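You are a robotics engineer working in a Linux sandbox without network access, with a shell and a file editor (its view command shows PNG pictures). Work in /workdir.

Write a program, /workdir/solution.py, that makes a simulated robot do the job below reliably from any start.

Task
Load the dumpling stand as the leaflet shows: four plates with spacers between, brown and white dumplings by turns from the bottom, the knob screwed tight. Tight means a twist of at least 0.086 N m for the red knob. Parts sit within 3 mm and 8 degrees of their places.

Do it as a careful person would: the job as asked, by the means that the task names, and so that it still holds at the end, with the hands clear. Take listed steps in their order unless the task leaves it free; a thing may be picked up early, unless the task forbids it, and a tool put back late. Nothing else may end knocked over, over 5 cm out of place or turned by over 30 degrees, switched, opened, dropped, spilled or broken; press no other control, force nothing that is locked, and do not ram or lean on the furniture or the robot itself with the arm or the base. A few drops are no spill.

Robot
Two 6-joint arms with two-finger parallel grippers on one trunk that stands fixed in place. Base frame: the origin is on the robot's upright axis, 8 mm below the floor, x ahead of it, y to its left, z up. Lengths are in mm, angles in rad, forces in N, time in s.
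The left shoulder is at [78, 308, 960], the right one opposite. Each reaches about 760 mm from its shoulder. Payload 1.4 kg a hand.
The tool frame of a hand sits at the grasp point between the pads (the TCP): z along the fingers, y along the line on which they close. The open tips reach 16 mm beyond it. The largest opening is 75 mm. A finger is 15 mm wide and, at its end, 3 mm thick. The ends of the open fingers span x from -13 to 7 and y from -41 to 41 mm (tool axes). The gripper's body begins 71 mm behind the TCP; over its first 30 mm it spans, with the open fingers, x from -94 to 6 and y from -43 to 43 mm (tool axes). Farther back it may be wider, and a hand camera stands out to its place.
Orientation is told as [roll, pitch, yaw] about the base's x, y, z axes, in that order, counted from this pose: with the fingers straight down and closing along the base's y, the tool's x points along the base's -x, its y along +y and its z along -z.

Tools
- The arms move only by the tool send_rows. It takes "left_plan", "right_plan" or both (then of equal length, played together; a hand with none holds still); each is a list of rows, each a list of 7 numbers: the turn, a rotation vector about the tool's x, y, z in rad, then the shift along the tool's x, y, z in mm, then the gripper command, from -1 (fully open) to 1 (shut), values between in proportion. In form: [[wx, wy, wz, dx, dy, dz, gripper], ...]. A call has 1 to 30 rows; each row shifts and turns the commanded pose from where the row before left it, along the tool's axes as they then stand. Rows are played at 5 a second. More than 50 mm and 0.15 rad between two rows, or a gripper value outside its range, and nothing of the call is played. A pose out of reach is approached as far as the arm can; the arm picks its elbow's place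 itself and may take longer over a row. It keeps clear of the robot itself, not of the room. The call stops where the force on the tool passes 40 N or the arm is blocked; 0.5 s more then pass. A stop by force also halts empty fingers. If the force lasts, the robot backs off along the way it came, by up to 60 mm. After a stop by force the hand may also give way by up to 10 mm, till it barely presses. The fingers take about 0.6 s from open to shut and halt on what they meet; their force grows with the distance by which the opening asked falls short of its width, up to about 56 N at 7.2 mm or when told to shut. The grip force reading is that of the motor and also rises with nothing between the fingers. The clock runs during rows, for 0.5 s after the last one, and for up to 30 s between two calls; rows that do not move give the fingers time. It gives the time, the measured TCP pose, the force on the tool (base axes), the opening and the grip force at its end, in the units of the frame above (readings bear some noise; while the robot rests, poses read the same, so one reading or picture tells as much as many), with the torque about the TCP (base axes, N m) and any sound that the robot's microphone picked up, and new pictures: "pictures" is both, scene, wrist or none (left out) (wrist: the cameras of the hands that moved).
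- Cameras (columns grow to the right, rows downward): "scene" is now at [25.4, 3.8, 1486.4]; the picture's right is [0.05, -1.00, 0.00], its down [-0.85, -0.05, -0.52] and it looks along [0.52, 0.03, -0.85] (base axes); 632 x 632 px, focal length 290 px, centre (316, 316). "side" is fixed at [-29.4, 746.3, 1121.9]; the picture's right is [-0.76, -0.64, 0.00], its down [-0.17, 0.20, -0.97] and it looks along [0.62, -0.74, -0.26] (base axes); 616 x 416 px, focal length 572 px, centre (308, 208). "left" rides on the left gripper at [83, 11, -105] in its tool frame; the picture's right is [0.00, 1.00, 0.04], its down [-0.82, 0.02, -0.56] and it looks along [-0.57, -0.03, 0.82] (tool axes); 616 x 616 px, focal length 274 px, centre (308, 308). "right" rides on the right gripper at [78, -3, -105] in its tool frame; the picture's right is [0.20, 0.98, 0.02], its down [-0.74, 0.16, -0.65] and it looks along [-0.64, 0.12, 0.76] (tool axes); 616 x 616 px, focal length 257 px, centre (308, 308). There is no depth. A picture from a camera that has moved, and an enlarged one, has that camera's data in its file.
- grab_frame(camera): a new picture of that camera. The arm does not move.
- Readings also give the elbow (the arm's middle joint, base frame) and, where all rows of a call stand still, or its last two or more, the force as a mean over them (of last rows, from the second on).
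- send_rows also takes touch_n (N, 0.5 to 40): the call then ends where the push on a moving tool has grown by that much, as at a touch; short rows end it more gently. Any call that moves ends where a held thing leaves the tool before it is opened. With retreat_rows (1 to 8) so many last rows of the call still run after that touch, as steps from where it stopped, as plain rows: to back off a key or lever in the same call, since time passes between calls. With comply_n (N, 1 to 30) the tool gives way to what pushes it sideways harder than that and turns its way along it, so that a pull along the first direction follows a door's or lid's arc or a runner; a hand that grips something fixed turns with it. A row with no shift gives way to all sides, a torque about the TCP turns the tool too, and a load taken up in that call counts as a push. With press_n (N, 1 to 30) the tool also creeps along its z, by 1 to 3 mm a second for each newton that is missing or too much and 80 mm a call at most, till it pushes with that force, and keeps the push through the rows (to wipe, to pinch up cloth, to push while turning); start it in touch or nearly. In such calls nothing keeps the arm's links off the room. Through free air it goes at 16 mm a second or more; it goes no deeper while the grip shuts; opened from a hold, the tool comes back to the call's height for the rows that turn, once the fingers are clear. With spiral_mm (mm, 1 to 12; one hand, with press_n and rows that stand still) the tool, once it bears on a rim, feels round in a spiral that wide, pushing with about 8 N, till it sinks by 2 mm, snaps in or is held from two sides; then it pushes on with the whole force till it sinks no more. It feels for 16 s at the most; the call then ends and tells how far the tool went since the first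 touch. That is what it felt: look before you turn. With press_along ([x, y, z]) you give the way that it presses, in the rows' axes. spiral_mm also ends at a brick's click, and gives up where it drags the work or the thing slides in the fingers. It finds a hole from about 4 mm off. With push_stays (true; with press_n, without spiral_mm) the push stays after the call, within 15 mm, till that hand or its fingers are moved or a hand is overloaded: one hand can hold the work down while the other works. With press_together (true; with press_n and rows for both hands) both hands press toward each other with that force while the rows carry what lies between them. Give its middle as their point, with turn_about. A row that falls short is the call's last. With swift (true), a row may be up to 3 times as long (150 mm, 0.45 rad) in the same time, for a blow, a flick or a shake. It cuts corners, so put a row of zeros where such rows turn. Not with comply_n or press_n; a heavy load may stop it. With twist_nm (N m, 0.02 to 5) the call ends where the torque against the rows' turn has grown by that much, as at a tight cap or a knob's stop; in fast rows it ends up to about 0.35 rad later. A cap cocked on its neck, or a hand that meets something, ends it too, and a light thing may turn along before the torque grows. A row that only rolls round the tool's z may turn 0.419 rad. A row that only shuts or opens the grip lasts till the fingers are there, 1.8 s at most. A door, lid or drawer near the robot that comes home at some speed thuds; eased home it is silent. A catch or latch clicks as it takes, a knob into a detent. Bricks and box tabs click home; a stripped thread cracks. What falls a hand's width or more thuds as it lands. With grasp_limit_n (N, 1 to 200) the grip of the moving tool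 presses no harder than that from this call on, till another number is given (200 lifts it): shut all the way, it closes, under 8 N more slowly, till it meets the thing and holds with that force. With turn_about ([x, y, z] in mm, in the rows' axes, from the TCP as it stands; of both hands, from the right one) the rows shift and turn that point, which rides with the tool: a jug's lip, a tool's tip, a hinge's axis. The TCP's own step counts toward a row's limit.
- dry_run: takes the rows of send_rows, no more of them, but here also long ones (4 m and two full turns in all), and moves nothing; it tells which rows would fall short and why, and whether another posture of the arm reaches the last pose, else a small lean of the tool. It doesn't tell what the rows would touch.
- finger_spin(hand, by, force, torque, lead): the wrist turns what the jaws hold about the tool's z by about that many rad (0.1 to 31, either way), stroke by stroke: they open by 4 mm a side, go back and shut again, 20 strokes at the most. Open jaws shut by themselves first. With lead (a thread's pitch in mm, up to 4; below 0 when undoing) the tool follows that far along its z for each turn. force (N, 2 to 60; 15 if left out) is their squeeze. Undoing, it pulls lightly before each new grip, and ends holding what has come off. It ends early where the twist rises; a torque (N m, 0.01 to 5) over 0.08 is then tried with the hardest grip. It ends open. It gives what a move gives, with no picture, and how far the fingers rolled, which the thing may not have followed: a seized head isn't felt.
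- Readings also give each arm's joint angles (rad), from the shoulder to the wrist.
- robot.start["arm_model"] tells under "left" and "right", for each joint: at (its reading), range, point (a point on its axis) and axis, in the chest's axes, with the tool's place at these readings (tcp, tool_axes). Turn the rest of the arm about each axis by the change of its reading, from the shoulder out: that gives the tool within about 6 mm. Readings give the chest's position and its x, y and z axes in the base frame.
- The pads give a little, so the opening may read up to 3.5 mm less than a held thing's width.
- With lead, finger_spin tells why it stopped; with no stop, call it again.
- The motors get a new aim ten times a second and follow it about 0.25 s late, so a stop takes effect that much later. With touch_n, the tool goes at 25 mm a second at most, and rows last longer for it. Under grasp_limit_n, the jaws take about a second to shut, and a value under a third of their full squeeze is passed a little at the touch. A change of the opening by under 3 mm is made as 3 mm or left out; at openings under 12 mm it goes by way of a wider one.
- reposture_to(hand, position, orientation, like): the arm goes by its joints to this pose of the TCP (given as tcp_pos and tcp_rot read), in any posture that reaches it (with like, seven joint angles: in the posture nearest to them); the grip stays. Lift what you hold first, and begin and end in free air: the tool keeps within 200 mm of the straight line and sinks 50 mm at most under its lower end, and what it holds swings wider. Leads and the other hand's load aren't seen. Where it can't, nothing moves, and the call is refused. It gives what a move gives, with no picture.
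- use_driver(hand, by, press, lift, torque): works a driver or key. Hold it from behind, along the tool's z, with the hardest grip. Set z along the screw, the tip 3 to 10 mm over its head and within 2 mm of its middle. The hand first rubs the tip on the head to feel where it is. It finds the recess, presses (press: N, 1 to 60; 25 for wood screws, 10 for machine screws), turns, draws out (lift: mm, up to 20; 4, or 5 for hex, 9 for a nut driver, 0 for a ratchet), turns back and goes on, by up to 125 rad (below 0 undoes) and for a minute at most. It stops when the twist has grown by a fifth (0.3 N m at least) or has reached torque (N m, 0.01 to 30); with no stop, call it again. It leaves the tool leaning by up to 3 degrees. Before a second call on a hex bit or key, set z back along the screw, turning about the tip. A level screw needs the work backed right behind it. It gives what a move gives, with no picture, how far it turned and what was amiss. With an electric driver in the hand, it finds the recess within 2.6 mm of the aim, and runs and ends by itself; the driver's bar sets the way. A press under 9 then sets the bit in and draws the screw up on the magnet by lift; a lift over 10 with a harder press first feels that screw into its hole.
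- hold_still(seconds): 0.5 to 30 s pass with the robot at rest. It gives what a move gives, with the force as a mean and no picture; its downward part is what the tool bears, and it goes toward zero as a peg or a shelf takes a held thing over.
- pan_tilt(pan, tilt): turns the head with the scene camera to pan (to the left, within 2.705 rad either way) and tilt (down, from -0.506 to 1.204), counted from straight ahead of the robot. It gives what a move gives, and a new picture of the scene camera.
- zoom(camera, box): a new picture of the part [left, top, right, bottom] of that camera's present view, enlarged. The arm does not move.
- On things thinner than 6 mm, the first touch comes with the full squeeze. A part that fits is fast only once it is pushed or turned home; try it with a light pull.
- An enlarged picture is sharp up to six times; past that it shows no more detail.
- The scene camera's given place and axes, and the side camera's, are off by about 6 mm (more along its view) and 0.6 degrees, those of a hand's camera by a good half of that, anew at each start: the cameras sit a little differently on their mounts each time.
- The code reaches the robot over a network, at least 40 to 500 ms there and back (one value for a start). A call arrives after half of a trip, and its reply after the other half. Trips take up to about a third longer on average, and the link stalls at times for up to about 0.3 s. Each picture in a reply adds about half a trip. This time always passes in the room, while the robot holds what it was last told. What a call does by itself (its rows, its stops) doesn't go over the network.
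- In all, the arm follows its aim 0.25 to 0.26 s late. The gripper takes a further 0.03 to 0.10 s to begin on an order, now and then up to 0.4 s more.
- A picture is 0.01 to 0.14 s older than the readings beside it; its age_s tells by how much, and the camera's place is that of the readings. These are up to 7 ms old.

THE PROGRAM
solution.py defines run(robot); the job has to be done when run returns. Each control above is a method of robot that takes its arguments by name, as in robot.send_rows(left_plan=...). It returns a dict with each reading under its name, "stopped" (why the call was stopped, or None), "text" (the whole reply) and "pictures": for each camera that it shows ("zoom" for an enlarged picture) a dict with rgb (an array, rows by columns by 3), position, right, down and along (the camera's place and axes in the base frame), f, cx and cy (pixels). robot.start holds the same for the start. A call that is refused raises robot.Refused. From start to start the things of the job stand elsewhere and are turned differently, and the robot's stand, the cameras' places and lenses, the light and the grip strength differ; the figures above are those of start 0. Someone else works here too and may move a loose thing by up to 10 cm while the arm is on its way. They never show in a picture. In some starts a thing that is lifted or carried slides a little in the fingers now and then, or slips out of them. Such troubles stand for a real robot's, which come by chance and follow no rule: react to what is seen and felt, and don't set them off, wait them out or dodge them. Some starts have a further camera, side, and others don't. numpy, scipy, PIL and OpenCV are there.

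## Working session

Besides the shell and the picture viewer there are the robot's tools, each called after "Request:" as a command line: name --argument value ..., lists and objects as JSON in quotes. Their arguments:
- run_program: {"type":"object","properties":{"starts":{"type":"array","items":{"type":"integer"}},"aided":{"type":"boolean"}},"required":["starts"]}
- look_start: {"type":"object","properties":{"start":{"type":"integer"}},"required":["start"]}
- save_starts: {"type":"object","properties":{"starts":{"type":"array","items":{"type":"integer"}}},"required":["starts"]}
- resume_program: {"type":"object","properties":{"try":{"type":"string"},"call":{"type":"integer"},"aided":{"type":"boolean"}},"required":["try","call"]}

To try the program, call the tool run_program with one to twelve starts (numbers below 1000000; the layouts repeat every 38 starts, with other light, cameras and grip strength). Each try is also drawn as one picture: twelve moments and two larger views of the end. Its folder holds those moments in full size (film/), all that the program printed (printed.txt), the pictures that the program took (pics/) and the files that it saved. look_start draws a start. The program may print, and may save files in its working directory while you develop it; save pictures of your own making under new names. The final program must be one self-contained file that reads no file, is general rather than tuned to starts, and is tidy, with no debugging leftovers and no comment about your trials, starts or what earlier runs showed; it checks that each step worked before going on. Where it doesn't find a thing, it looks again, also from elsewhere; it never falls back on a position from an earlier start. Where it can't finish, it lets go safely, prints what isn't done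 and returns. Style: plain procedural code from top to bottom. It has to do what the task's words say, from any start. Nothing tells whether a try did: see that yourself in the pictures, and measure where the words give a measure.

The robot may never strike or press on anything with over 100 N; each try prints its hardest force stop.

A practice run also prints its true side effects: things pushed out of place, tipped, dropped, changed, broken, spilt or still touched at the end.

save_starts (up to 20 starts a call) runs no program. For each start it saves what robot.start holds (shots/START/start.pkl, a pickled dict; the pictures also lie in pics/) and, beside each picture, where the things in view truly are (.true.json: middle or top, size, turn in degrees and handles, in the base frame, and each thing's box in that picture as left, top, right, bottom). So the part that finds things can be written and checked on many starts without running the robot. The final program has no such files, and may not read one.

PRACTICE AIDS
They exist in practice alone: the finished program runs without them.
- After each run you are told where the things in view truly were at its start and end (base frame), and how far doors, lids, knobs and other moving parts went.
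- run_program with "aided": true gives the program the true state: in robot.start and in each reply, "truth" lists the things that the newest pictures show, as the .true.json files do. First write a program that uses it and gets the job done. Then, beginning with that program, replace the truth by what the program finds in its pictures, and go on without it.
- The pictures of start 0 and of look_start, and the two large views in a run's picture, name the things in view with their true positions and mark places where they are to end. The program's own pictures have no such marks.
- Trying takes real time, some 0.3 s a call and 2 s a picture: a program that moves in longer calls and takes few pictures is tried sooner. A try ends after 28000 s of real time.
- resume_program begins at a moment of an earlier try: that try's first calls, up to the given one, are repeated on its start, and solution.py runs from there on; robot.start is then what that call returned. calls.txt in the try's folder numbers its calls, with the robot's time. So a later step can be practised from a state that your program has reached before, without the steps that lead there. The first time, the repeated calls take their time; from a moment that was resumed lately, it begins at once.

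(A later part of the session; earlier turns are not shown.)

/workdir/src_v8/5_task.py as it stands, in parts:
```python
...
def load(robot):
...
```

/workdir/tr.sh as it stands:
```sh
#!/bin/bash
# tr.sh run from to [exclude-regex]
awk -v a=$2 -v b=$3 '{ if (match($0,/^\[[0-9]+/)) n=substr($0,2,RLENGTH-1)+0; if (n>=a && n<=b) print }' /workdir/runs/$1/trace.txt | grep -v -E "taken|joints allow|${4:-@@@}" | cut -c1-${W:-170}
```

Request:
run_program --starts '[77,78,79,80,84,86,89,90,95,99,101,103]' --aided true

```text
start 77: the program ran to its end; ended at 2237 s after 1406 calls; force stops 0; side effects: none; picture: runs/059_start77/film.png
truly, at the start (base frame, mm): stand foot middle [526.0, 123.0, 845.0], turned -94.0 degrees; steamer plate middle [543.0, 274.0, 760.0], turned 68.0 degrees; brown dumpling middle [559.0, -248.0, 770.0], turned 108.0 degrees; brown dumpling middle [514.0, -272.0, 770.0], turned 69.0 degrees; brown dumpling middle [439.0, -274.0, 770.0], turned -62.0 degrees; black spacer middle [411.0, 139.0, 759.0], turned -2.0 degrees; steamer plate middle [549.0, 441.0, 760.0], turned -148.0 degrees; white dumpling middle [568.0, -130.0, 770.0], turned 152.0 degrees; white dumpling middle [496.0, -123.0, 770.0], turned -76.0 degrees; white dumpling middle [442.0, -148.0, 770.0], turned -79.0 degrees; black spacer middle [405.0, 89.0, 759.0], turned 153.0 degrees; steamer plate middle [392.0, 272.0, 760.0], turned -178.0 degrees; brown dumpling middle [561.0, -188.0, 770.0], turned -134.0 degrees; brown dumpling middle [495.0, -196.0, 770.0], turned 145.0 degrees; brown dumpling middle [450.0, -211.0, 770.0], turned -108.0 degrees; black spacer middle [403.0, 28.0, 759.0], turned 63.0 degrees
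truly, at the end (base frame, mm): stand foot middle [530.0, 130.0, 845.0], turned -105.0 degrees; steamer plate middle [529.0, 130.0, 823.0], turned -121.0 degrees; brown dumpling middle [564.0, 150.0, 879.0], turned -26.0 degrees; brown dumpling middle [530.0, 90.0, 879.0], turned 139.0 degrees; brown dumpling middle [529.0, 89.0, 787.0], turned -8.0 degrees; black spacer middle [530.0, 131.0, 800.0], turned -3.0 degrees; steamer plate middle [530.0, 130.0, 869.0], turned 0.0 degrees; white dumpling middle [564.0, 149.0, 924.0], turned 27.0 degrees; white dumpling middle [529.0, 90.0, 833.0], turned -53.0 degrees; white dumpling middle [564.0, 151.0, 833.0], turned 153.0 degrees; black spacer middle [530.0, 131.0, 846.0], turned 165.0 degrees; steamer plate middle [530.0, 129.0, 777.0], turned 0.0 degrees; brown dumpling middle [495.0, 149.0, 879.0], turned -156.0 degrees; brown dumpling middle [563.0, 150.0, 787.0], turned 4.0 degrees; brown dumpling middle [495.0, 149.0, 787.0], turned -116.0 degrees; black spacer middle [530.0, 131.0, 892.0], turned 47.0 degrees

start 78: the program ran to its end; ended at 1986 s after 1344 calls; force stops 0; side effects: none; picture: runs/059_start78/film.png
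truly, at the start (base frame, mm): stand foot middle [441.0, -99.0, 836.0], turned -100.0 degrees; steamer plate middle [520.0, 76.0, 753.0], turned -120.0 degrees; brown dumpling middle [478.0, -453.0, 763.0], turned -51.0 degrees; brown dumpling middle [411.0, -462.0, 763.0], turned 123.0 degrees; brown dumpling middle [346.0, -452.0, 763.0], turned 135.0 degrees; black spacer middle [356.0, -38.0, 752.0], turned 4.0 degrees; steamer plate middle [520.0, 223.0, 753.0], turned -82.0 degrees; white dumpling middle [496.0, -305.0, 763.0], turned 73.0 degrees; white dumpling middle [418.0, -303.0, 763.0], turned -58.0 degrees; white dumpling middle [358.0, -300.0, 763.0], turned -122.0 degrees; black spacer middle [362.0, -99.0, 752.0], turned 55.0 degrees; steamer plate middle [366.0, 78.0, 753.0], turned -134.0 degrees; brown dumpling middle [501.0, -384.0, 763.0], turned 81.0 degrees; brown dumpling middle [425.0, -370.0, 763.0], turned -171.0 degrees; brown dumpling middle [365.0, -370.0, 763.0], turned -109.0 degrees; black spacer middle [368.0, -153.0, 752.0], turned 26.0 degrees
truly, at the end (base frame, mm): stand foot middle [454.0, -108.0, 836.0], turned -107.0 degrees; steamer plate middle [454.0, -109.0, 815.0], turned 104.0 degrees; brown dumpling middle [491.0, -96.0, 869.0], turned -159.0 degrees; brown dumpling middle [426.0, -82.0, 780.0], turned 149.0 degrees; brown dumpling middle [425.0, -82.0, 869.0], turned -167.0 degrees; black spacer middle [455.0, -108.0, 882.0], turned -14.0 degrees; steamer plate middle [454.0, -109.0, 860.0], turned 107.0 degrees; white dumpling middle [445.0, -146.0, 825.0], turned 114.0 degrees; white dumpling middle [493.0, -98.0, 825.0], turned 175.0 degrees; white dumpling middle [444.0, -146.0, 914.0], turned -130.0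 degrees; black spacer middle [454.0, -108.0, 793.0], turned 59.0 degrees; steamer plate middle [454.0, -109.0, 771.0], turned 106.0 degrees; brown dumpling middle [445.0, -146.0, 780.0], turned 166.0 degrees; brown dumpling middle [491.0, -97.0, 780.0], turned 80.0 degrees; brown dumpling middle [446.0, -146.0, 869.0], turned -25.0 degrees; black spacer middle [455.0, -108.0, 838.0], turned -16.0 degrees

start 79: the program ran to its end; ended at 2058 s after 1386 calls; force stops 0; side effects: none; picture: runs/059_start79/film.png
truly, at the start (base frame, mm): stand foot middle [574.0, 96.0, 842.0], turned -89.0 degrees; steamer plate middle [621.0, 251.0, 759.0], turned -27.0 degrees; brown dumpling middle [452.0, -69.0, 769.0], turned -175.0 degrees; brown dumpling middle [527.0, -76.0, 769.0], turned 7.0 degrees; brown dumpling middle [572.0, -54.0, 769.0], turned -66.0 degrees; black spacer middle [457.0, 132.0, 758.0], turned -126.0 degrees; steamer plate middle [616.0, 400.0, 759.0], turned 75.0 degrees; white dumpling middle [470.0, -216.0, 769.0], turned -13.0 degrees; white dumpling middle [525.0, -211.0, 769.0], turned 117.0 degrees; white dumpling middle [603.0, -185.0, 769.0], turned 131.0 degrees; black spacer middle [466.0, 69.0, 758.0], turned -91.0 degrees; steamer plate middle [456.0, 242.0, 759.0], turned -168.0 degrees; brown dumpling middle [451.0, -135.0, 769.0], turned 117.0 degrees; brown dumpling middle [534.0, -149.0, 769.0], turned 70.0 degrees; brown dumpling middle [598.0, -135.0, 769.0], turned 171.0 degrees; black spacer middle [457.0, 20.0, 758.0], turned -124.0 degrees
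truly, at the end (base frame, mm): stand foot middle [580.0, 109.0, 842.0], turned -108.0 degrees; steamer plate middle [580.0, 109.0, 910.0], turned -132.0 degrees; brown dumpling middle [552.0, 135.0, 786.0], turned 145.0 degrees; brown dumpling middle [617.0, 118.0, 875.0], turned -136.0 degrees; brown dumpling middle [553.0, 136.0, 875.0], turned -112.0 degrees; black spacer middle [580.0, 110.0, 799.0], turned -161.0 degrees; steamer plate middle [580.0, 109.0, 865.0], turned -135.0 degrees; white dumpling middle [568.0, 72.0, 830.0], turned 5.0 degrees; white dumpling middle [617.0, 119.0, 830.0], turned -19.0 degrees; white dumpling middle [617.0, 119.0, 919.0], turned -19.0 degrees; black spacer middle [580.0, 109.0, 888.0], turned -118.0 degrees; steamer plate middle [580.0, 109.0, 821.0], turned -16.0 degrees; brown dumpling middle [571.0, 71.0, 786.0], turned 129.0 degrees; brown dumpling middle [617.0, 121.0, 786.0], turned -76.0 degrees; brown dumpling middle [570.0, 72.0, 875.0], turned -143.0 degrees; black spacer middle [581.0, 109.0, 843.0], turned 143.0 degrees

start 80: the program ran to its end; ended at 1997 s after 1467 calls; force stops 0; side effects: none; picture: runs/059_start80/film.png
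truly, at the start (base frame, mm): stand foot middle [517.0, -38.0, 841.0], turned -88.0 degrees; steamer plate middle [588.0, 99.0, 760.0], turned -69.0 degrees; brown dumpling middle [487.0, -393.0, 770.0], turned -87.0 degrees; brown dumpling middle [423.0, -403.0, 770.0], turned -164.0 degrees; brown dumpling middle [369.0, -387.0, 770.0], turned -63.0 degrees; black spacer middle [412.0, 27.0, 759.0], turned 0.0 degrees; steamer plate middle [627.0, 254.0, 760.0], turned 6.0 degrees; white dumpling middle [498.0, -256.0, 770.0], turned 72.0 degrees; white dumpling middle [443.0, -242.0, 770.0], turned -16.0 degrees; white dumpling middle [364.0, -246.0, 770.0], turned -124.0 degrees; black spacer middle [408.0, -45.0, 759.0], turned -162.0 degrees; steamer plate middle [426.0, 148.0, 760.0], turned -53.0 degrees; brown dumpling middle [498.0, -339.0, 770.0], turned 143.0 degrees; brown dumpling middle [446.0, -326.0, 770.0], turned -45.0 degrees; brown dumpling middle [381.0, -322.0, 770.0], turned 32.0 degrees; black spacer middle [392.0, -99.0, 759.0], turned -22.0 degrees
truly, at the end (base frame, mm): stand foot middle [516.0, -31.0, 841.0], turned -102.0 degrees; steamer plate middle [516.0, -31.0, 864.0], turned 103.0 degrees; brown dumpling middle [489.0, -5.0, 786.0], turned -93.0 degrees; brown dumpling middle [553.0, -21.0, 786.0], turned 79.0 degrees; brown dumpling middle [505.0, -66.0, 873.0], turned 15.0 degrees; black spacer middle [517.0, -30.0, 799.0], turned -8.0 degrees; steamer plate middle [516.0, -31.0, 821.0], turned -134.0 degrees; white dumpling middle [552.0, -20.0, 917.0], turned -60.0 degrees; white dumpling middle [553.0, -19.0, 830.0], turned -146.0 degrees; white dumpling middle [505.0, -67.0, 917.0], turned -52.0 degrees; black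 spacer middle [516.0, -30.0, 886.0], turned -173.0 degrees; steamer plate middle [516.0, -31.0, 908.0], turned 105.0 degrees; brown dumpling middle [553.0, -21.0, 873.0], turned 0.0 degrees; brown dumpling middle [507.0, -68.0, 786.0], turned 12.0 degrees; brown dumpling middle [492.0, -3.0, 873.0], turned 1.0 degrees; black spacer middle [516.0, -30.0, 842.0], turned -22.0 degrees

start 84: the program ran to its end; ended at 2295 s after 1491 calls; force stops 0; side effects: none; picture: runs/059_start84/film.png
truly, at the start (base frame, mm): stand foot middle [533.0, 107.0, 837.0], turned -74.0 degrees; steamer plate middle [581.0, 285.0, 753.0], turned 60.0 degrees; brown dumpling middle [621.0, -251.0, 764.0], turned 122.0 degrees; brown dumpling middle [557.0, -235.0, 764.0], turned -126.0 degrees; brown dumpling middle [498.0, -233.0, 764.0], turned 122.0 degrees; black spacer middle [456.0, 146.0, 752.0], turned 19.0 degrees; steamer plate middle [559.0, 435.0, 753.0], turned 51.0 degrees; white dumpling middle [622.0, -98.0, 764.0], turned 36.0 degrees; white dumpling middle [549.0, -113.0, 764.0], turned 83.0 degrees; white dumpling middle [492.0, -104.0, 764.0], turned -102.0 degrees; black spacer middle [446.0, 107.0, 752.0], turned -59.0 degrees; steamer plate middle [434.0, 261.0, 753.0], turned -134.0 degrees; brown dumpling middle [626.0, -167.0, 764.0], turned 54.0 degrees; brown dumpling middle [541.0, -180.0, 764.0], turned 112.0 degrees; brown dumpling middle [492.0, -168.0, 764.0], turned -64.0 degrees; black spacer middle [458.0, 37.0, 752.0], turned -3.0 degrees
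truly, at the end (base frame, mm): stand foot middle [541.0, 113.0, 837.0], turned -83.0 degrees; steamer plate middle [541.0, 113.0, 861.0], turned -120.0 degrees; brown dumpling middle [541.0, 75.0, 871.0], turned -158.0 degrees; brown dumpling middle [575.0, 133.0, 871.0], turned 118.0 degrees; brown dumpling middle [542.0, 74.0, 780.0], turned -180.0 degrees; black spacer middle [542.0, 113.0, 794.0], turned 10.0 degrees; steamer plate middle [541.0, 113.0, 816.0], turned -120.0 degrees; white dumpling middle [506.0, 130.0, 916.0], turned 10.0 degrees; white dumpling middle [574.0, 133.0, 826.0], turned -42.0 degrees; white dumpling middle [540.0, 75.0, 826.0], turned -111.0 degrees; black spacer middle [542.0, 113.0, 839.0], turned -79.0 degrees; steamer plate middle [541.0, 113.0, 907.0], turned 122.0 degrees; brown dumpling middle [507.0, 133.0, 871.0], turned 54.0 degrees; brown dumpling middle [507.0, 131.0, 780.0], turned 97.0 degrees; brown dumpling middle [575.0, 134.0, 780.0], turned 160.0 degrees; black spacer middle [542.0, 113.0, 884.0], turned -38.0 degrees

start 86: the program ran to its end; ended at 2950 s after 1911 calls; force stops 0; side effects: stand dumpling broken; picture: runs/059_start86/film.png
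truly, at the start (base frame, mm): stand foot middle [463.0, 113.0, 828.0], turned -82.0 degrees; steamer plate middle [508.0, 281.0, 749.0], turned -116.0 degrees; brown dumpling middle [502.0, -232.0, 759.0], turned -37.0 degrees; brown dumpling middle [449.0, -227.0, 759.0], turned -53.0 degrees; brown dumpling middle [376.0, -225.0, 759.0], turned 170.0 degrees; black spacer middle [365.0, 178.0, 748.0], turned 167.0 degrees; steamer plate middle [528.0, 443.0, 749.0], turned -177.0 degrees; white dumpling middle [508.0, -105.0, 759.0], turned -157.0 degrees; white dumpling middle [449.0, -90.0, 759.0], turned -89.0 degrees; white dumpling middle [367.0, -101.0, 759.0], turned 172.0 degrees; black spacer middle [376.0, 103.0, 748.0], turned 166.0 degrees; steamer plate middle [356.0, 295.0, 749.0], turned 101.0 degrees; brown dumpling middle [490.0, -151.0, 759.0], turned 1.0 degrees; brown dumpling middle [433.0, -164.0, 759.0], turned -84.0 degrees; brown dumpling middle [376.0, -149.0, 759.0], turned -2.0 degrees; black spacer middle [385.0, 55.0, 748.0], turned 75.0 degrees
truly, at the end (base frame, mm): stand foot middle [475.0, 121.0, 828.0], turned -95.0 degrees; steamer plate middle [475.0, 122.0, 851.0], turned 131.0 degrees; brown dumpling middle [480.0, 85.0, 775.0], turned -48.0 degrees; brown dumpling middle [506.0, 143.0, 775.0], turned -156.0 degrees; brown dumpling middle [482.0, 86.0, 860.0], turned 177.0 degrees; black spacer middle [475.0, 122.0, 830.0], turned 135.0 degrees; steamer plate middle [475.0, 121.0, 808.0], turned 7.0 degrees; white dumpling middle [504.0, 144.0, 902.0], turned 85.0 degrees; white dumpling middle [441.0, 135.0, 902.0], turned -94.0 degrees; white dumpling middle [479.0, 85.0, 817.0], turned -163.0 degrees; black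 spacer middle [475.0, 122.0, 787.0], turned 175.0 degrees; steamer plate middle [476.0, 121.0, 893.0], turned 7.0 degrees; brown dumpling middle [502.0, 146.0, 860.0], turned -137.0 degrees; brown dumpling middle [440.0, 134.0, 860.0], turned 67.0 degrees; brown dumpling middle [442.0, 136.0, 775.0], turned -54.0 degrees; black spacer middle [475.0, 122.0, 872.0], turned 59.0 degrees

start 89: the program ran to its end; ended at 2378 s after 1346 calls; force stops 0; side effects: none; picture: runs/059_start89/film.png
truly, at the start (base frame, mm): stand foot middle [565.0, -111.0, 843.0], turned -9.0 degrees; steamer plate middle [630.0, 83.0, 760.0], turned 122.0 degrees; brown dumpling middle [554.0, -428.0, 771.0], turned -126.0 degrees; brown dumpling middle [491.0, -422.0, 771.0], turned -16.0 degrees; brown dumpling middle [431.0, -437.0, 771.0], turned -147.0 degrees; black spacer middle [475.0, -42.0, 759.0], turned -178.0 degrees; steamer plate middle [663.0, 227.0, 760.0], turned 122.0 degrees; white dumpling middle [563.0, -304.0, 771.0], turned -29.0 degrees; white dumpling middle [497.0, -304.0, 771.0], turned -124.0 degrees; white dumpling middle [419.0, -303.0, 771.0], turned 17.0 degrees; black spacer middle [467.0, -74.0, 759.0], turned 134.0 degrees; steamer plate middle [471.0, 86.0, 760.0], turned -12.0 degrees; brown dumpling middle [554.0, -364.0, 771.0], turned 136.0 degrees; brown dumpling middle [495.0, -361.0, 771.0], turned 26.0 degrees; brown dumpling middle [431.0, -349.0, 771.0], turned 160.0 degrees; black spacer middle [454.0, -134.0, 759.0], turned -58.0 degrees
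truly, at the end (base frame, mm): stand foot middle [565.0, -113.0, 843.0], turned -14.0 degrees; steamer plate middle [565.0, -113.0, 912.0], turned -9.0 degrees; brown dumpling middle [601.0, -99.0, 877.0], turned 122.0 degrees; brown dumpling middle [603.0, -98.0, 787.0], turned -121.0 degrees; brown dumpling middle [536.0, -87.0, 787.0], turned -124.0 degrees; black spacer middle [566.0, -112.0, 845.0], turned 159.0 degrees; steamer plate middle [565.0, -113.0, 822.0], turned -10.0 degrees; white dumpling middle [600.0, -100.0, 921.0], turned -151.0 degrees; white dumpling middle [535.0, -89.0, 832.0], turned -116.0 degrees; white dumpling middle [534.0, -89.0, 921.0], turned 27.0 degrees; black spacer middle [565.0, -112.0, 800.0], turned 109.0 degrees; steamer plate middle [565.0, -112.0, 778.0], turned -129.0 degrees; brown dumpling middle [535.0, -88.0, 877.0], turned 129.0 degrees; brown dumpling middle [560.0, -150.0, 787.0], turned 69.0 degrees; brown dumpling middle [558.0, -151.0, 877.0], turned -114.0 degrees; black spacer middle [566.0, -112.0, 890.0], turned -34.0 degrees

start 90: the program ran to its end; ended at 3071 s after 2291 calls; force stops 0; side effects: none; picture: runs/059_start90/film.png
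truly, at the start (base frame, mm): stand foot middle [467.0, -103.0, 848.0], turned -76.0 degrees; steamer plate middle [496.0, 87.0, 765.0], turned -49.0 degrees; brown dumpling middle [520.0, -423.0, 775.0], turned 160.0 degrees; brown dumpling middle [434.0, -423.0, 775.0], turned -23.0 degrees; brown dumpling middle [365.0, -431.0, 775.0], turned -25.0 degrees; black spacer middle [351.0, -33.0, 764.0], turned -3.0 degrees; steamer plate middle [494.0, 252.0, 765.0], turned -142.0 degrees; white dumpling middle [513.0, -303.0, 775.0], turned -123.0 degrees; white dumpling middle [425.0, -301.0, 775.0], turned -120.0 degrees; white dumpling middle [358.0, -309.0, 775.0], turned 62.0 degrees; black spacer middle [344.0, -77.0, 764.0], turned 134.0 degrees; steamer plate middle [346.0, 96.0, 765.0], turned -79.0 degrees; brown dumpling middle [507.0, -353.0, 775.0], turned 27.0 degrees; brown dumpling middle [432.0, -357.0, 775.0], turned -23.0 degrees; brown dumpling middle [369.0, -362.0, 775.0], turned -34.0 degrees; black spacer middle [346.0, -145.0, 764.0], turned 5.0 degrees
truly, at the end (base frame, mm): stand foot middle [465.0, -102.0, 848.0], turned -81.0 degrees; steamer plate middle [465.0, -102.0, 872.0], turned -149.0 degrees; brown dumpling middle [503.0, -101.0, 881.0], turned 34.0 degrees; brown dumpling middle [501.0, -89.0, 791.0], turned -130.0 degrees; brown dumpling middle [459.0, -139.0, 791.0], turned 59.0 degrees; black spacer middle [466.0, -102.0, 805.0], turned -19.0 degrees; steamer plate middle [465.0, -102.0, 827.0], turned 99.0 degrees; white dumpling middle [502.0, -103.0, 926.0], turned 102.0 degrees; white dumpling middle [443.0, -135.0, 926.0], turned -103.0 degrees; white dumpling middle [451.0, -139.0, 836.0], turned 148.0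 degrees; black spacer middle [465.0, -102.0, 849.0], turned 27.0 degrees; steamer plate middle [465.0, -102.0, 917.0], turned 86.0 degrees; brown dumpling middle [447.0, -135.0, 881.0], turned 13.0 degrees; brown dumpling middle [435.0, -76.0, 791.0], turned -51.0 degrees; brown dumpling middle [444.0, -70.0, 881.0], turned -76.0 degrees; black spacer middle [465.0, -102.0, 894.0], turned -74.0 degrees
Not sure: a white dumpling may be out of its place.
Not sure: a white dumpling may be out of its place.

start 95: the program ran to its end; ended at 1977 s after 1494 calls; force stops 0; side effects: none; picture: runs/059_start95/film.png
truly, at the start (base frame, mm): stand foot middle [512.0, 56.0, 830.0], turned -69.0 degrees; steamer plate middle [492.0, 257.0, 750.0], turned -9.0 degrees; brown dumpling middle [422.0, -87.0, 760.0], turned 103.0 degrees; brown dumpling middle [504.0, -74.0, 760.0], turned -60.0 degrees; brown dumpling middle [554.0, -58.0, 760.0], turned -112.0 degrees; black spacer middle [367.0, 84.0, 749.0], turned 61.0 degrees; steamer plate middle [460.0, 402.0, 750.0], turned -121.0 degrees; white dumpling middle [442.0, -220.0, 760.0], turned 40.0 degrees; white dumpling middle [506.0, -219.0, 760.0], turned 15.0 degrees; white dumpling middle [583.0, -197.0, 760.0], turned -168.0 degrees; black spacer middle [388.0, 49.0, 749.0], turned 69.0 degrees; steamer plate middle [346.0, 214.0, 750.0], turned 41.0 degrees; brown dumpling middle [447.0, -147.0, 760.0], turned -156.0 degrees; brown dumpling middle [496.0, -149.0, 760.0], turned 14.0 degrees; brown dumpling middle [565.0, -130.0, 760.0], turned 131.0 degrees; black spacer middle [413.0, -8.0, 749.0], turned -65.0 degrees
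truly, at the end (base frame, mm): stand foot middle [515.0, 62.0, 830.0], turned -82.0 degrees; steamer plate middle [515.0, 61.0, 809.0], turned -122.0 degrees; brown dumpling middle [514.0, 25.0, 775.0], turned 114.0 degrees; brown dumpling middle [548.0, 80.0, 775.0], turned 158.0 degrees; brown dumpling middle [484.0, 81.0, 861.0], turned -133.0 degrees; black spacer middle [515.0, 62.0, 831.0], turned 60.0 degrees; steamer plate middle [515.0, 61.0, 767.0], turned 118.0 degrees; white dumpling middle [483.0, 81.0, 818.0], turned 36.0 degrees; white dumpling middle [547.0, 81.0, 818.0], turned -109.0 degrees; white dumpling middle [514.0, 25.0, 904.0], turned -138.0 degrees; black spacer middle [515.0, 62.0, 788.0], turned 36.0 degrees; steamer plate middle [515.0, 61.0, 895.0], turned 0.0 degrees; brown dumpling middle [483.0, 80.0, 775.0], turned 170.0 degrees; brown dumpling middle [547.0, 80.0, 861.0], turned -114.0 degrees; brown dumpling middle [514.0, 24.0, 861.0], turned 142.0 degrees; black spacer middle [515.0, 62.0, 874.0], turned -52.0 degrees

start 99: the program ran to its end; ended at 2257 s after 1601 calls; force stops 0; side effects: none; picture: runs/059_start99/film.png
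truly, at the start (base frame, mm): stand foot middle [524.0, -77.0, 846.0], turned -108.0 degrees; steamer plate middle [595.0, 115.0, 763.0], turned -117.0 degrees; brown dumpling middle [553.0, -413.0, 774.0], turned 178.0 degrees; brown dumpling middle [498.0, -404.0, 774.0], turned 60.0 degrees; brown dumpling middle [445.0, -407.0, 774.0], turned -17.0 degrees; black spacer middle [436.0, -1.0, 762.0], turned -119.0 degrees; steamer plate middle [598.0, 283.0, 763.0], turned 117.0 degrees; white dumpling middle [559.0, -299.0, 774.0], turned -86.0 degrees; white dumpling middle [498.0, -291.0, 774.0], turned 80.0 degrees; white dumpling middle [439.0, -296.0, 774.0], turned 45.0 degrees; black spacer middle [437.0, -67.0, 762.0], turned 67.0 degrees; steamer plate middle [440.0, 132.0, 763.0], turned 153.0 degrees; brown dumpling middle [567.0, -351.0, 774.0], turned -20.0 degrees; brown dumpling middle [493.0, -356.0, 774.0], turned 145.0 degrees; brown dumpling middle [426.0, -350.0, 774.0], turned 164.0 degrees; black spacer middle [431.0, -124.0, 762.0], turned -128.0 degrees
truly, at the end (base frame, mm): stand foot middle [524.0, -72.0, 846.0], turned -125.0 degrees; steamer plate middle [525.0, -73.0, 825.0], turned 99.0 degrees; brown dumpling middle [512.0, -109.0, 790.0], turned -133.0 degrees; brown dumpling middle [501.0, -43.0, 879.0], turned 72.0 degrees; brown dumpling middle [498.0, -44.0, 790.0], turned -16.0 degrees; black spacer middle [525.0, -72.0, 847.0], turned 158.0 degrees; steamer plate middle [525.0, -72.0, 870.0], turned -19.0 degrees; white dumpling middle [563.0, -64.0, 923.0], turned 153.0 degrees; white dumpling middle [500.0, -43.0, 834.0], turned 78.0 degrees; white dumpling middle [563.0, -67.0, 834.0], turned -80.0 degrees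; black spacer middle [525.0, -72.0, 803.0], turned 62.0 degrees; steamer plate middle [524.0, -73.0, 780.0], turned -18.0 degrees; brown dumpling middle [512.0, -108.0, 879.0], turned -26.0 degrees; brown dumpling middle [562.0, -64.0, 879.0], turned 61.0 degrees; brown dumpling middle [562.0, -65.0, 790.0], turned 30.0 degrees; black spacer middle [525.0, -72.0, 892.0], turned -155.0 degrees

start 101: the program ran to its end; ended at 2085 s after 1426 calls; force stops 0; side effects: none; picture: runs/059_start101/film.png
truly, at the start (base frame, mm): stand foot middle [478.0, -217.0, 848.0], turned 70.0 degrees; steamer plate middle [507.0, -14.0, 764.0], turned -71.0 degrees; brown dumpling middle [376.0, -558.0, 775.0], turned -75.0 degrees; brown dumpling middle [300.0, -530.0, 775.0], turned 47.0 degrees; brown dumpling middle [248.0, -515.0, 775.0], turned 74.0 degrees; black spacer middle [321.0, -113.0, 763.0], turned -152.0 degrees; steamer plate middle [540.0, 143.0, 764.0], turned 95.0 degrees; white dumpling middle [415.0, -419.0, 775.0], turned -38.0 degrees; white dumpling middle [348.0, -404.0, 775.0], turned 116.0 degrees; white dumpling middle [264.0, -389.0, 775.0], turned -72.0 degrees; black spacer middle [323.0, -153.0, 763.0], turned -161.0 degrees; steamer plate middle [357.0, 2.0, 764.0], turned -70.0 degrees; brown dumpling middle [379.0, -499.0, 775.0], turned -131.0 degrees; brown dumpling middle [317.0, -479.0, 775.0], turned 141.0 degrees; brown dumpling middle [245.0, -466.0, 775.0], turned 110.0 degrees; black spacer middle [294.0, -229.0, 763.0], turned -44.0 degrees
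truly, at the end (base frame, mm): stand foot middle [472.0, -206.0, 848.0], turned 46.0 degrees; steamer plate middle [472.0, -205.0, 917.0], turned 85.0 degrees; brown dumpling middle [509.0, -217.0, 791.0], turned -166.0 degrees; brown dumpling middle [510.0, -214.0, 881.0], turned 15.0 degrees; brown dumpling middle [461.0, -168.0, 881.0], turned -163.0 degrees; black spacer middle [473.0, -205.0, 804.0], turned -164.0 degrees; steamer plate middle [472.0, -206.0, 782.0], turned -45.0 degrees; white dumpling middle [508.0, -217.0, 836.0], turned 135.0 degrees; white dumpling middle [444.0, -233.0, 836.0], turned -163.0 degrees; white dumpling middle [453.0, -237.0, 926.0], turned 25.0 degrees; black spacer middle [472.0, -206.0, 849.0], turned 108.0 degrees; steamer plate middle [472.0, -205.0, 872.0], turned -163.0 degrees; brown dumpling middle [462.0, -168.0, 791.0], turned -157.0 degrees; brown dumpling middle [445.0, -234.0, 791.0], turned -131.0 degrees; brown dumpling middle [444.0, -235.0, 881.0], turned 33.0 degrees; black spacer middle [472.0, -206.0, 894.0], turned -49.0 degrees

start 103: the program ran to its end; ended at 1950 s after 1431 calls; force stops 0; side effects: none; picture: runs/059_start103/film.png
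truly, at the start (base frame, mm): stand foot middle [444.0, 73.0, 839.0], turned -90.0 degrees; steamer plate middle [468.0, 264.0, 754.0], turned -115.0 degrees; brown dumpling middle [409.0, -110.0, 764.0], turned 29.0 degrees; brown dumpling middle [471.0, -96.0, 764.0], turned 152.0 degrees; brown dumpling middle [546.0, -97.0, 764.0], turned -154.0 degrees; black spacer middle [353.0, 113.0, 753.0], turned 165.0 degrees; steamer plate middle [425.0, 413.0, 754.0], turned -48.0 degrees; white dumpling middle [431.0, -236.0, 764.0], turned -40.0 degrees; white dumpling middle [515.0, -219.0, 764.0], turned 70.0 degrees; white dumpling middle [579.0, -209.0, 764.0], turned 66.0 degrees; black spacer middle [370.0, 41.0, 753.0], turned 28.0 degrees; steamer plate middle [324.0, 206.0, 754.0], turned -162.0 degrees; brown dumpling middle [426.0, -166.0, 764.0], turned 5.0 degrees; brown dumpling middle [496.0, -151.0, 764.0], turned 60.0 degrees; brown dumpling middle [554.0, -149.0, 764.0], turned -172.0 degrees; black spacer middle [389.0, -19.0, 753.0], turned -153.0 degrees
truly, at the end (base frame, mm): stand foot middle [452.0, 79.0, 839.0], turned -101.0 degrees; steamer plate middle [452.0, 78.0, 817.0], turned 123.0 degrees; brown dumpling middle [486.0, 100.0, 872.0], turned -95.0 degrees; brown dumpling middle [484.0, 100.0, 781.0], turned 21.0 degrees; brown dumpling middle [454.0, 39.0, 872.0], turned -140.0 degrees; black spacer middle [452.0, 79.0, 840.0], turned 150.0 degrees; steamer plate middle [452.0, 78.0, 772.0], turned 124.0 degrees; white dumpling middle [484.0, 103.0, 918.0], turned -147.0 degrees; white dumpling middle [417.0, 96.0, 827.0], turned 84.0 degrees; white dumpling middle [416.0, 95.0, 918.0], turned 81.0 degrees; black spacer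 middle [452.0, 79.0, 794.0], turned 6.0 degrees; steamer plate middle [452.0, 79.0, 863.0], turned 124.0 degrees; brown dumpling middle [455.0, 39.0, 781.0], turned 25.0 degrees; brown dumpling middle [417.0, 95.0, 781.0], turned 56.0 degrees; brown dumpling middle [416.0, 96.0, 872.0], turned 157.0 degrees; black spacer middle [452.0, 79.0, 885.0], turned 172.0 degrees
```

```bash
cd /workdir && python3 fin3.py 059 | cut -c1-200; for s in 77 78 79 80 84 86 89 90 95 99 101 103; do echo "== $s: $(grep -c REDO runs/059_start$s/trace.txt) redo, $(grep -c CAUGHT runs/059_start$s/trace.txt) caught, $(grep -c CREPT runs/059_start$s/trace.txt) crept"; grep -E "TROUBLE|TEXT" runs/059_start$s/trace.txt | cut -c1-130 | head -14; done
```

```text
059_start101 7 (0, 1)(-1.7 2.1 T0.2 z9.2 n16)
059_start103 7
059_start77 8
059_start78 8
059_start79 6
059_start80 6
059_start84 6
059_start86 6
059_start89 6
059_start90 6 (1, 2)(-2.7 1.1 T0.0 z9.2 n11)
059_start95 6
059_start99 8
80 [-0.26  0.13  0.03  9.19] [0.64 0.72 0.06 0.38] [1.4 1.4 1.5 1.6 1.6 1.8 1.9 1.9 2.7 2.9]
== 77: 0 redo, 0 caught, 0 crept
[451 724s] TEXT send_rows ['stopped in row 3 (right hand): the held thing left the tool; the commanded pose is now the measured on
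[779 1203s] NOTE TROUBLE the spacer is not where it was 
== 78: 0 redo, 0 caught, 0 crept
[195 323s] TEXT send_rows ['stopped in row 3 (right hand): the held thing left the tool; the commanded pose is now the measured on
[334 511s] TEXT send_rows ['stopped in row 8 (left hand): the held thing left the tool; the commanded pose is now the measured one
[334 511s] NOTE TROUBLE the left arm was stopped: stopped in row 8 (left hand): the held thing left the tool; the commanded pose i
== 79: 0 redo, 0 caught, 0 crept
[448 678s] NOTE TROUBLE the held dumpling or the stand is not where it should be 
== 80: 0 redo, 0 caught, 0 crept
[792 1056s] NOTE TROUBLE the held dumpling or the stand is not where it should be 
[854 1125s] NOTE TROUBLE the held dumpling or the stand is not where it should be 
== 84: 0 redo, 0 caught, 1 crept
[308 511s] TEXT send_rows ['stopped in row 3 (right hand): the held thing left the tool; the commanded pose is now the measured on
[590 920s] TEXT send_rows ['stopped in row 3 (right hand): the held thing left the tool; the commanded pose is now the measured on
[790 1213s] TEXT send_rows ['stopped in row 3 (right hand): the held thing left the tool; the commanded pose is now the measured o
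== 86: 2 redo, 0 caught, 0 crept
[843 1288s] NOTE TROUBLE the held dumpling or the stand is not where it should be 
[869 1331s] NOTE TROUBLE the held dumpling or the stand is not where it should be 
[926 1404s] NOTE TROUBLE the held dumpling or the stand is not where it should be 
[1123 1674s] NOTE TROUBLE the dumpling does not sit in the middle of its well 
[1164 1744s] NOTE TROUBLE the dumpling has slipped out 
== 89: 0 redo, 0 caught, 0 crept
[766 1322s] TEXT send_rows ['stopped in row 6 (left hand): the held thing left the tool; the commanded pose is now the measured on
[766 1322s] NOTE TROUBLE the left arm was stopped: stopped in row 6 (left hand): the held thing left the tool; the commanded pose 
[833 1447s] NOTE TROUBLE the dumpling is not where it was 
== 90: 6 redo, 0 caught, 1 crept
[996 1388s] TEXT send_rows ['stopped in row 3 (right hand): the held thing left the tool; the commanded pose is now the measured o
[1769 2324s] TEXT send_rows ['stopped in row 3 (right hand): the held thing left the tool; the commanded pose is now the measured 
== 95: 0 redo, 0 caught, 0 crept
== 99: 0 redo, 0 caught, 1 crept
[59 116s] NOTE TROUBLE something has been moved 
== 101: 0 redo, 0 caught, 0 crept
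[1097 1542s] TEXT send_rows ['the right forearm leant on something, up to 6 N']
[1098 1542s] TEXT send_rows ['the right forearm leant on something, up to 5 N']
[1099 1544s] TEXT send_rows ['the right forearm leant on something, up to 6 N']
[1101 1546s] TEXT send_rows ['the right forearm leant on something, up to 4 N']
[1102 1547s] TEXT send_rows ['the right forearm leant on something, up to 6 N']
[1103 1548s] TEXT send_rows ['the right forearm leant on something, up to 6 N']
[1104 1550s] TEXT send_rows ['the right forearm leant on something, up to 6 N']
[1105 1552s] TEXT send_rows ['the right forearm leant on something, up to 6 N']
== 103: 0 redo, 0 caught, 0 crept
[115 196s] TEXT send_rows ['stopped in row 3 (right hand): the held thing left the tool; the commanded pose is now the measured on
```

```bash
cd /workdir && W=150 ./tr.sh 059_start86 800 1330 "drive|look|settle|axis|seek|cand|TRUTH|squeeze|hover|drag|turn left" | head -70
```

```text
[832 1275s] NOTE hold 11.74 [78.12  0.  ] tilt 86.74
[843 1288s] NOTE TROUBLE the held dumpling or the stand is not where it should be 
[843 1288s] STEP 12 dumpling brown []
[858 1314s] NOTE hold 11.87 [78.1  0. ] tilt 86.37
[869 1331s] NOTE TROUBLE the held dumpling or the stand is not where it should be 
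[869 1331s] STEP 12 dumpling brown []
[884 1357s] NOTE hold 17.66 [48.09  0.  ] tilt 77.43
[926 1404s] NOTE TROUBLE the held dumpling or the stand is not where it should be 
[926 1404s] STEP 12 dumpling brown [('pl1', 2.8)]
[941 1430s] NOTE hold 16.66 [67.84  0.  ] tilt 65.72
[960 1461s] NOTE placed True 1.94 3.05 0.88 REDO
[962 1465s] PLAN 37.05 br7 [434. 109. 859.] left [ 3. 40.] [435. 107. 846.] 0.00
[1014 1533s] NOTE hold 15.93 [22.8  0. ] tilt 38.86
[1032 1557s] NOTE placed True 0.18 3.09 0.26 
[1032 1557s] STEP 13 dumpling brown []
[1047 1584s] PLAN 16.78 br8 [ 374. -225.  756.] right [111. -15.] [486.  80. 846.] 0.00
[1084 1632s] NOTE hold 15.19 [51.74  0.  ] tilt 71.48
[1123 1674s] NOTE placed True 4.74 2.71 30.18 REDO
[1123 1674s] NOTE TROUBLE the dumpling does not sit in the middle of its well 
[1123 1674s] STEP 13 dumpling brown []
[1136 1704s] PLAN 4.62 br8 [487.  80. 862.] left [338.  15.] [486.  80. 845.] 0.00
[1164 1744s] NOTE TROUBLE the dumpling has slipped out 
[1164 1744s] STEP 13 dumpling brown []
[1178 1766s] FOUND br8 0.43 [486.  83. 861.] lean 103.53 0.78
[1182 1784s] PLAN -inf
[1182 1784s] PLAN -inf
[1182 1784s] PLAN -inf
[1182 1784s] PLAN -inf
[1182 1784s] PLAN -inf
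[1182 1784s] PLAN -inf
[1182 1784s] PLAN -inf
[1182 1784s] PLAN -inf
[1182 1784s] PLAN -inf
[1182 1784s] PLAN -inf
[1182 1784s] PLAN -inf
[1182 1784s] PLAN -inf
[1182 1784s] PLAN -inf
[1182 1784s] PLAN 2.60 br8 [486.  83. 861.] right [46. 55.] [431. -17. 746.] -0.38
[1182 1784s] PLAN 31.38 br8 [431. -17. 759.] right [57. 50.] [486.  80. 845.] 0.00
[1235 1866s] FOUND br8 0.40 [426. -18. 759.] lean 0.35 0.99
[1239 1884s] PLAN 30.67 br8 [426. -18. 759.] right [78. 50.] [486.  80. 845.] 0.00
[1283 1943s] NOTE hold 14.08 [81.77  0.  ] tilt 47.34
[1305 1968s] NOTE placed True 0.17 2.97 0.23 
[1305 1968s] STEP 14 spacer black []
[1307 1972s] PLAN 26.88 sp19 [382.  52. 751.] left [-28.  53.] [471. 114. 864.] -0.02
[1320 1994s] NOTE gap 15.20 16.52 25.70
[1322 1996s] NOTE hold 11.95 [-24.4    0.72] tilt 53.58
```

```bash
cd /workdir && W=170 ./tr.sh 059_start86 760 930 "axis|seek|cand|drag|turn left|TRUTH (white|black|steamer|stand)|drive|survey|squeeze" | head -100
```

```text
[760 1168s] TRUTH brown dumpling (437.0, 121.0, 861.0, 1, -7.0)
[761 1168s] look right sight<lower_into_well s=0.916 8 br6*:1.00/0(-0.0 0.0 -0.0|0.1 -0.1)
[762 1168s] look left sight<lower_into_well s=0.916 13 br6*:1.00/0(-0.1 -0.1 0.0|0.0 0.0)
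[762 1168s] NOTE hover [0.56 0.38 0.57]
[763 1170s] TRUTH brown dumpling (438.0, 122.0, 861.0, 1, -7.0)
[764 1171s] TRUTH brown dumpling (439.0, 121.0, 861.0, 1, -6.0)
[765 1172s] TRUTH brown dumpling (439.0, 121.0, 862.0, 1, -6.0)
[766 1173s] TRUTH brown dumpling (438.0, 120.0, 861.0, 1, -7.0)
[767 1175s] TRUTH brown dumpling (440.0, 121.0, 862.0, 1, -7.0)
[767 1175s]  settle lower_into_well<set_in right 5 [-0.41 -0.45 -0.82]
[768 1176s] TRUTH brown dumpling (439.0, 121.0, 862.0, 1, -7.0)
[769 1176s] look right sight<lower_into_well s=0.916 8 br6*:0.97/0(-0.0 0.0 -0.0|0.1 -0.1)
[770 1176s] look left sight<lower_into_well s=0.916 13 br6*:1.00/0(0.1 0.0 -0.0|0.3 0.0)
[770 1176s] NOTE hover [-1.19  0.73 -0.34]
[771 1178s] TRUTH brown dumpling (437.0, 123.0, 861.0, 1, -6.0)
[772 1179s] TRUTH brown dumpling (438.0, 122.0, 861.0, 1, -6.0)
[772 1179s]  settle lower_into_well<set_in right 2 [-0.23 -0.15  0.08]
[774 1180s] look right sight<lower_into_well s=0.916 8 br6*:1.00/0(0.0 -0.0 -0.0|0.1 -0.1)
[775 1180s] look left sight<lower_into_well s=0.916 13 br6*:1.00/0(0.0 0.0 0.0|0.3 0.1)
[775 1180s] NOTE hover [-0.23 -0.49  0.12]
[776 1182s] TRUTH brown dumpling (437.0, 122.0, 859.0, 1, -6.0)
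[780 1191s] look left inspect<set_in s=0.916 11 
[781 1191s] look right inspect<set_in s=0.916 9 
[782 1191s] NOTE placed True 0.55 3.11 0.12 
[782 1191s] STEP 12 dumpling brown []
[784 1196s] look left turn_plate<present_well s=0.916 10 
[785 1196s] look right turn_plate<present_well s=0.916 7 
[787 1201s]  settle turn_plate<present_well right 1 [0.64 0.85 0.78]
[788 1208s] TRUTH brown dumpling (455.0, 148.0, 859.0, 2, -58.0)
[789 1208s] look left turn_plate<present_well s=0.916 9 
[790 1215s] TRUTH brown dumpling (487.0, 82.0, 775.0, 0, -34.0)
[790 1215s] TRUTH brown dumpling (499.0, 145.0, 775.0, 0, -142.0)
[790 1215s] TRUTH brown dumpling (494.0, 147.0, 859.0, 4, -123.0)
[791 1215s] look left turn_plate<present_well s=0.916 9 
[792 1218s] TRUTH brown dumpling (495.0, 146.0, 859.0, 4, -125.0)
[793 1218s] look left turn_plate<present_well s=0.916 9 
[794 1221s] TRUTH brown dumpling (497.0, 145.0, 859.0, 2, -127.0)
[796 1225s] look left inspect<turn_plate s=0.916 11 
[797 1225s] look right inspect<turn_plate s=0.916 9 
[799 1228s] PLAN 20.06 br7 [ 431. -166.  757.] right [-70.  35.] [434. 118. 846.] 0.00
[801 1235s] look right behold<pick s=0.917 4 
[802 1237s]  settle pick<fetch right 0 [-0.33 -0.31 -0.19]
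[804 1239s] look right behold<pick s=0.917 4 
[805 1241s]  settle pick<fetch right 1 [0.7  0.15 0.38]
[820 1260s] TRUTH brown dumpling (433.0, -164.0, 759.0, 0, -83.0)
[826 1269s] TRUTH brown dumpling (434.0, -163.0, 790.0, 0, -83.0)
[832 1275s] look right pick<fetch s=0.917 4 br7*:0.74/0(-0.3 0.4 0.3|0.3 0.1)
[832 1275s] NOTE hold 11.74 [78.12  0.  ] tilt 86.74
[833 1282s] TRUTH brown dumpling (424.0, 96.0, 932.0, 51, 56.0)
[834 1284s] TRUTH brown dumpling (436.0, 116.0, 889.0, 51, 56.0)
[835 1284s] look right sight<lower_into_well s=0.917 9 pl2:0.44/1 br7*:0.65/0(-0.1 0.1 0.4|0.4 -0.0)
[836 1284s] look left sight<lower_into_well s=0.917 11 br7*:0.47/0(0.2 -0.0 0.0|0.1 -0.1)
[837 1288s] TRUTH brown dumpling (497.0, 145.0, 859.0, 1, -127.0)
[837 1288s] TRUTH brown dumpling (436.0, 118.0, 863.0, 51, 57.0)
[838 1288s] look right sight<lower_into_well s=0.917 8 
[839 1288s] look left sight<lower_into_well s=0.917 9 br7*:0.43/0(0.2 -0.1 -0.0|0.2 -0.0)
[840 1288s] look right sight<lower_into_well s=0.917 8 sp18:0.65/13(-0.0 -1.9 0.2|0.1 -0.3)
[841 1288s] look left sight<lower_into_well s=0.917 9 br7*:0.28/4(-0.2 -1.5 5.6|4.1 0.4)
[842 1288s] look right sight<lower_into_well s=0.917 8 sp18:0.66/10(-0.0 -1.7 0.1|0.0 -0.2)
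[843 1288s] look left sight<lower_into_well s=0.917 9 br7*:0.45/2(-1.5 0.1 4.7|11.5 0.8)
[843 1288s] NOTE TROUBLE the held dumpling or the stand is not where it should be 
[843 1288s] STEP 12 dumpling brown []
[851 1302s] TRUTH brown dumpling (432.0, 98.0, 898.0, 51, 57.0)
[853 1314s] TRUTH brown dumpling (231.0, -467.0, 1020.0, 20, -54.0)
[858 1314s] NOTE hold 11.87 [78.1  0. ] tilt 86.37
[860 1328s] TRUTH brown dumpling (436.0, 117.0, 890.0, 51, 56.0)
[861 1328s] look right sight<lower_into_well s=0.917 9 wh16:0.30/0 wh12:0.38/2 br7*:0.81/1(1.2 0.2 0.2|7.5 0.1) sp18:0.29/15(0.9 -0.5 0.0|0.3 -0.3) sp20:1.00/50(0.8 -1.6 
[862 1328s] look left sight<lower_into_well s=0.917 11 pl2:0.85/8(-0.0 0.3 0.2|0.3 0.8) br7*:0.47/0(-0.3 -0.1 -0.2|0.6 0.0)
[863 1331s] TRUTH brown dumpling (438.0, 117.0, 865.0, 44, 60.0)
[864 1331s] look right sight<lower_into_well s=0.917 10 pl2:0.47/1
[865 1331s] look left sight<lower_into_well s=0.917 10 br7*:0.33/0(0.9 -0.1 0.3|0.9 -0.1)
[866 1331s] look right sight<lower_into_well s=0.917 10 pl2:0.48/0
[867 1331s] look left sight<lower_into_well s=0.917 10 br7*:0.39/5(1.4 -1.7 7.3|3.7 1.4)
[868 1331s] look right sight<lower_into_well s=0.917 10 pl2:0.50/0
[869 1331s] look left sight<lower_into_well s=0.917 10 br7*:0.57/2(5.1 -2.7 -4.5|1.7 -0.1)
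[869 1331s] NOTE TROUBLE the held dumpling or the stand is not where it should be 
[869 1331s] STEP 12 dumpling brown []
[871 1336s] TRUTH brown dumpling (438.0, 117.0, 864.0, 44, 60.0)
[877 1345s] TRUTH brown dumpling (436.0, 97.0, 902.0, 44, 60.0)
[879 1357s] TRUTH brown dumpling (232.0, -468.0, 1019.0, 20, -54.0)
[884 1357s] NOTE hold 17.66 [48.09  0.  ] tilt 77.43
[886 1371s] TRUTH brown dumpling (432.0, 117.0, 895.0, 42, 31.0)
[887 1371s] look right sight<lower_into_well s=0.917 12 pl0:0.81/10(0.5 -0.2 -0.1|0.7 0.7) br7*:0.51/4(2.8 2.0 4.9|3.1 0.8)
[888 1371s] look left sight<lower_into_well s=0.917 11 pl2:0.87/9(-0.1 0.3 0.2|0.3 0.7) br7*:0.29/2(-3.6 -2.5 -1.9|2.0 1.6)
[889 1371s] look right sight<lower_into_well s=0.917 12 br7*:0.74/3(-0.2 2.5 5.4|1.3 0.1)
[890 1371s] look left sight<lower_into_well s=0.917 11 br7*:0.44/2(-3.7 0.2 -1.7|0.2 -0.4)
[891 1376s] TRUTH brown dumpling (497.0, 145.0, 860.0, 1, -127.0)
[891 1376s] TRUTH brown dumpling (432.0, 114.0, 863.0, 42, 32.0)
[892 1376s] look right sight<lower_into_well s=0.917 10 pl2:0.48/1 pl0:0.52/3 br7*:0.87/1(-0.6 0.1 0.6|0.7 -0.5)
[893 1376s] look left sight<lower_into_well s=0.917 9 br7*:0.49/1(-2.7 0.1 -1.5|0.2 0.4)
[894 1378s] TRUTH brown dumpling (496.0, 145.0, 860.0, 3, -127.0)
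[894 1378s] TRUTH brown dumpling (434.0, 116.0, 862.0, 38, 34.0)
[897 1382s] TRUTH brown dumpling (496.0, 145.0, 861.0, 3, -127.0)
[897 1382s] TRUTH brown dumpling (434.0, 115.0, 861.0, 40, 33.0)
[898 1383s] TRUTH brown dumpling (433.0, 116.0, 861.0, 40, 33.0)
[899 1384s] TRUTH brown dumpling (496.0, 145.0, 861.0, 4, -126.0)
[899 1384s] TRUTH brown dumpling (433.0, 115.0, 861.0, 41, 34.0)
[900 1385s]  settle lower_into_well<set_in right 7 [ 0.13 -0.16 -1.08]
[902 1386s] look right sight<lower_into_well s=0.917 10 pl2:0.42/1 br7*:0.80/1(-0.3 0.1 0.9|0.6 -0.4)
[903 1386s] look left sight<lower_into_well s=0.917 9 pl1:0.34/0 br7*:0.45/1(-2.5 0.1 -1.4|0.1 -0.0)
```

```bash
cd /workdir && grep -E "^\[8 " runs/059_start86/trace.txt | grep -E "axis|FOUND" | cut -c1-120 | head -30; echo; grep -E "FOUND (br|wh).*lean ([2-9][0-9]|1[0-9][0-9])\." runs/05[49]_*/trace.txt runs/04[4-9]*/trace.txt | cut -c6-130 | head -30; python3 - <<'EOF'
import pickle,glob,collections
res=collections.Counter()
for f in glob.glob('runs/0[2-5]*/log.pkl'):
    try: l=pickle.load(open(f,'rb'))
    except Exception: continue
    r=l[0][2]
    if r.get('time_s')==0 and r.get('truth'):
        for t in r['truth']: res[t['name'],t.get('tilt')]+=1
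print(res)
EOF
```

```text
[8 9s] axis br5 0.39 0.51 130 108 [ 500. -231.  763.]
[8 9s] axis br6 0.43 0.52 110 -144 [ 487. -150.  762.]
[8 9s] axis br7 0.10 0.45 60 -60 [ 429. -164.  763.]
[8 9s] FOUND br7 0.37 [ 429. -164.  764.] lean 51.72 0.67
[8 9s] axis br8 0.05 0.42 90 108 [ 375. -224.  763.]
[8 9s] FOUND br8 0.37 [ 374. -223.  762.] lean 87.25 0.82
[8 9s] axis br9 0.27 0.48 90 -120 [ 374. -149.  762.]
[8 9s] axis br10 -0.02 0.63 90 84 [596.  -5. 762.]
[8 9s] axis br10 -0.02 0.67 90 -84 [596.  -5. 762.]
[8 9s] axis br10 0.32 0.34 90 168 [ 447. -227.  762.]

054_start45/trace.txt:[8 10s] FOUND br6 0.50 [ 416. -302.  771.] lean 103.23 0.74
054_start45/trace.txt:[8 10s] FOUND br10 0.47 [ 418. -229.  771.] lean 99.74 0.82
054_start45/trace.txt:[753 1083s] FOUND br10 0.43 [ 422. -287.  762.] lean 120.54 1.00
059_start80/trace.txt:[8 8s] FOUND br9 0.37 [ 372. -325.  770.] lean 25.23 0.88
059_start86/trace.txt:[8 9s] FOUND br7 0.37 [ 429. -164.  764.] lean 51.72 0.67
059_start86/trace.txt:[8 9s] FOUND br8 0.37 [ 374. -223.  762.] lean 87.25 0.82
059_start86/trace.txt:[1178 1766s] FOUND br8 0.43 [486.  83. 861.] lean 103.53 0.78
044_start53/trace.txt:[6 10s] FOUND wh16 0.64 [ 641. -291.  763.] lean 124.19 0.97
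047_start47/trace.txt:[1036 1511s] FOUND wh15 0.61 [ 368. -122.  766.] lean 91.51 0.99
048_start47/trace.txt:[1026 1500s] FOUND wh15 0.54 [ 499. -255.  765.] lean 113.50 1.00
048_start47/trace.txt:[1071 1583s] FOUND wh15 0.27 [530. -79. 922.] lean 126.80 0.75
048_start47/trace.txt:[1089 1630s] FOUND wh15 0.27 [527. -80. 920.] lean 126.86 0.76
048_start47/trace.txt:[1110 1691s] FOUND wh15 0.58 [ 473. -276.  766.] lean 91.06 1.00
Counter({('brown dumpling', 0): 432, ('steamer plate', 0): 216, ('black spacer', 0): 216, ('white dumpling', 0): 216, ('stand foot', 0): 72})
```

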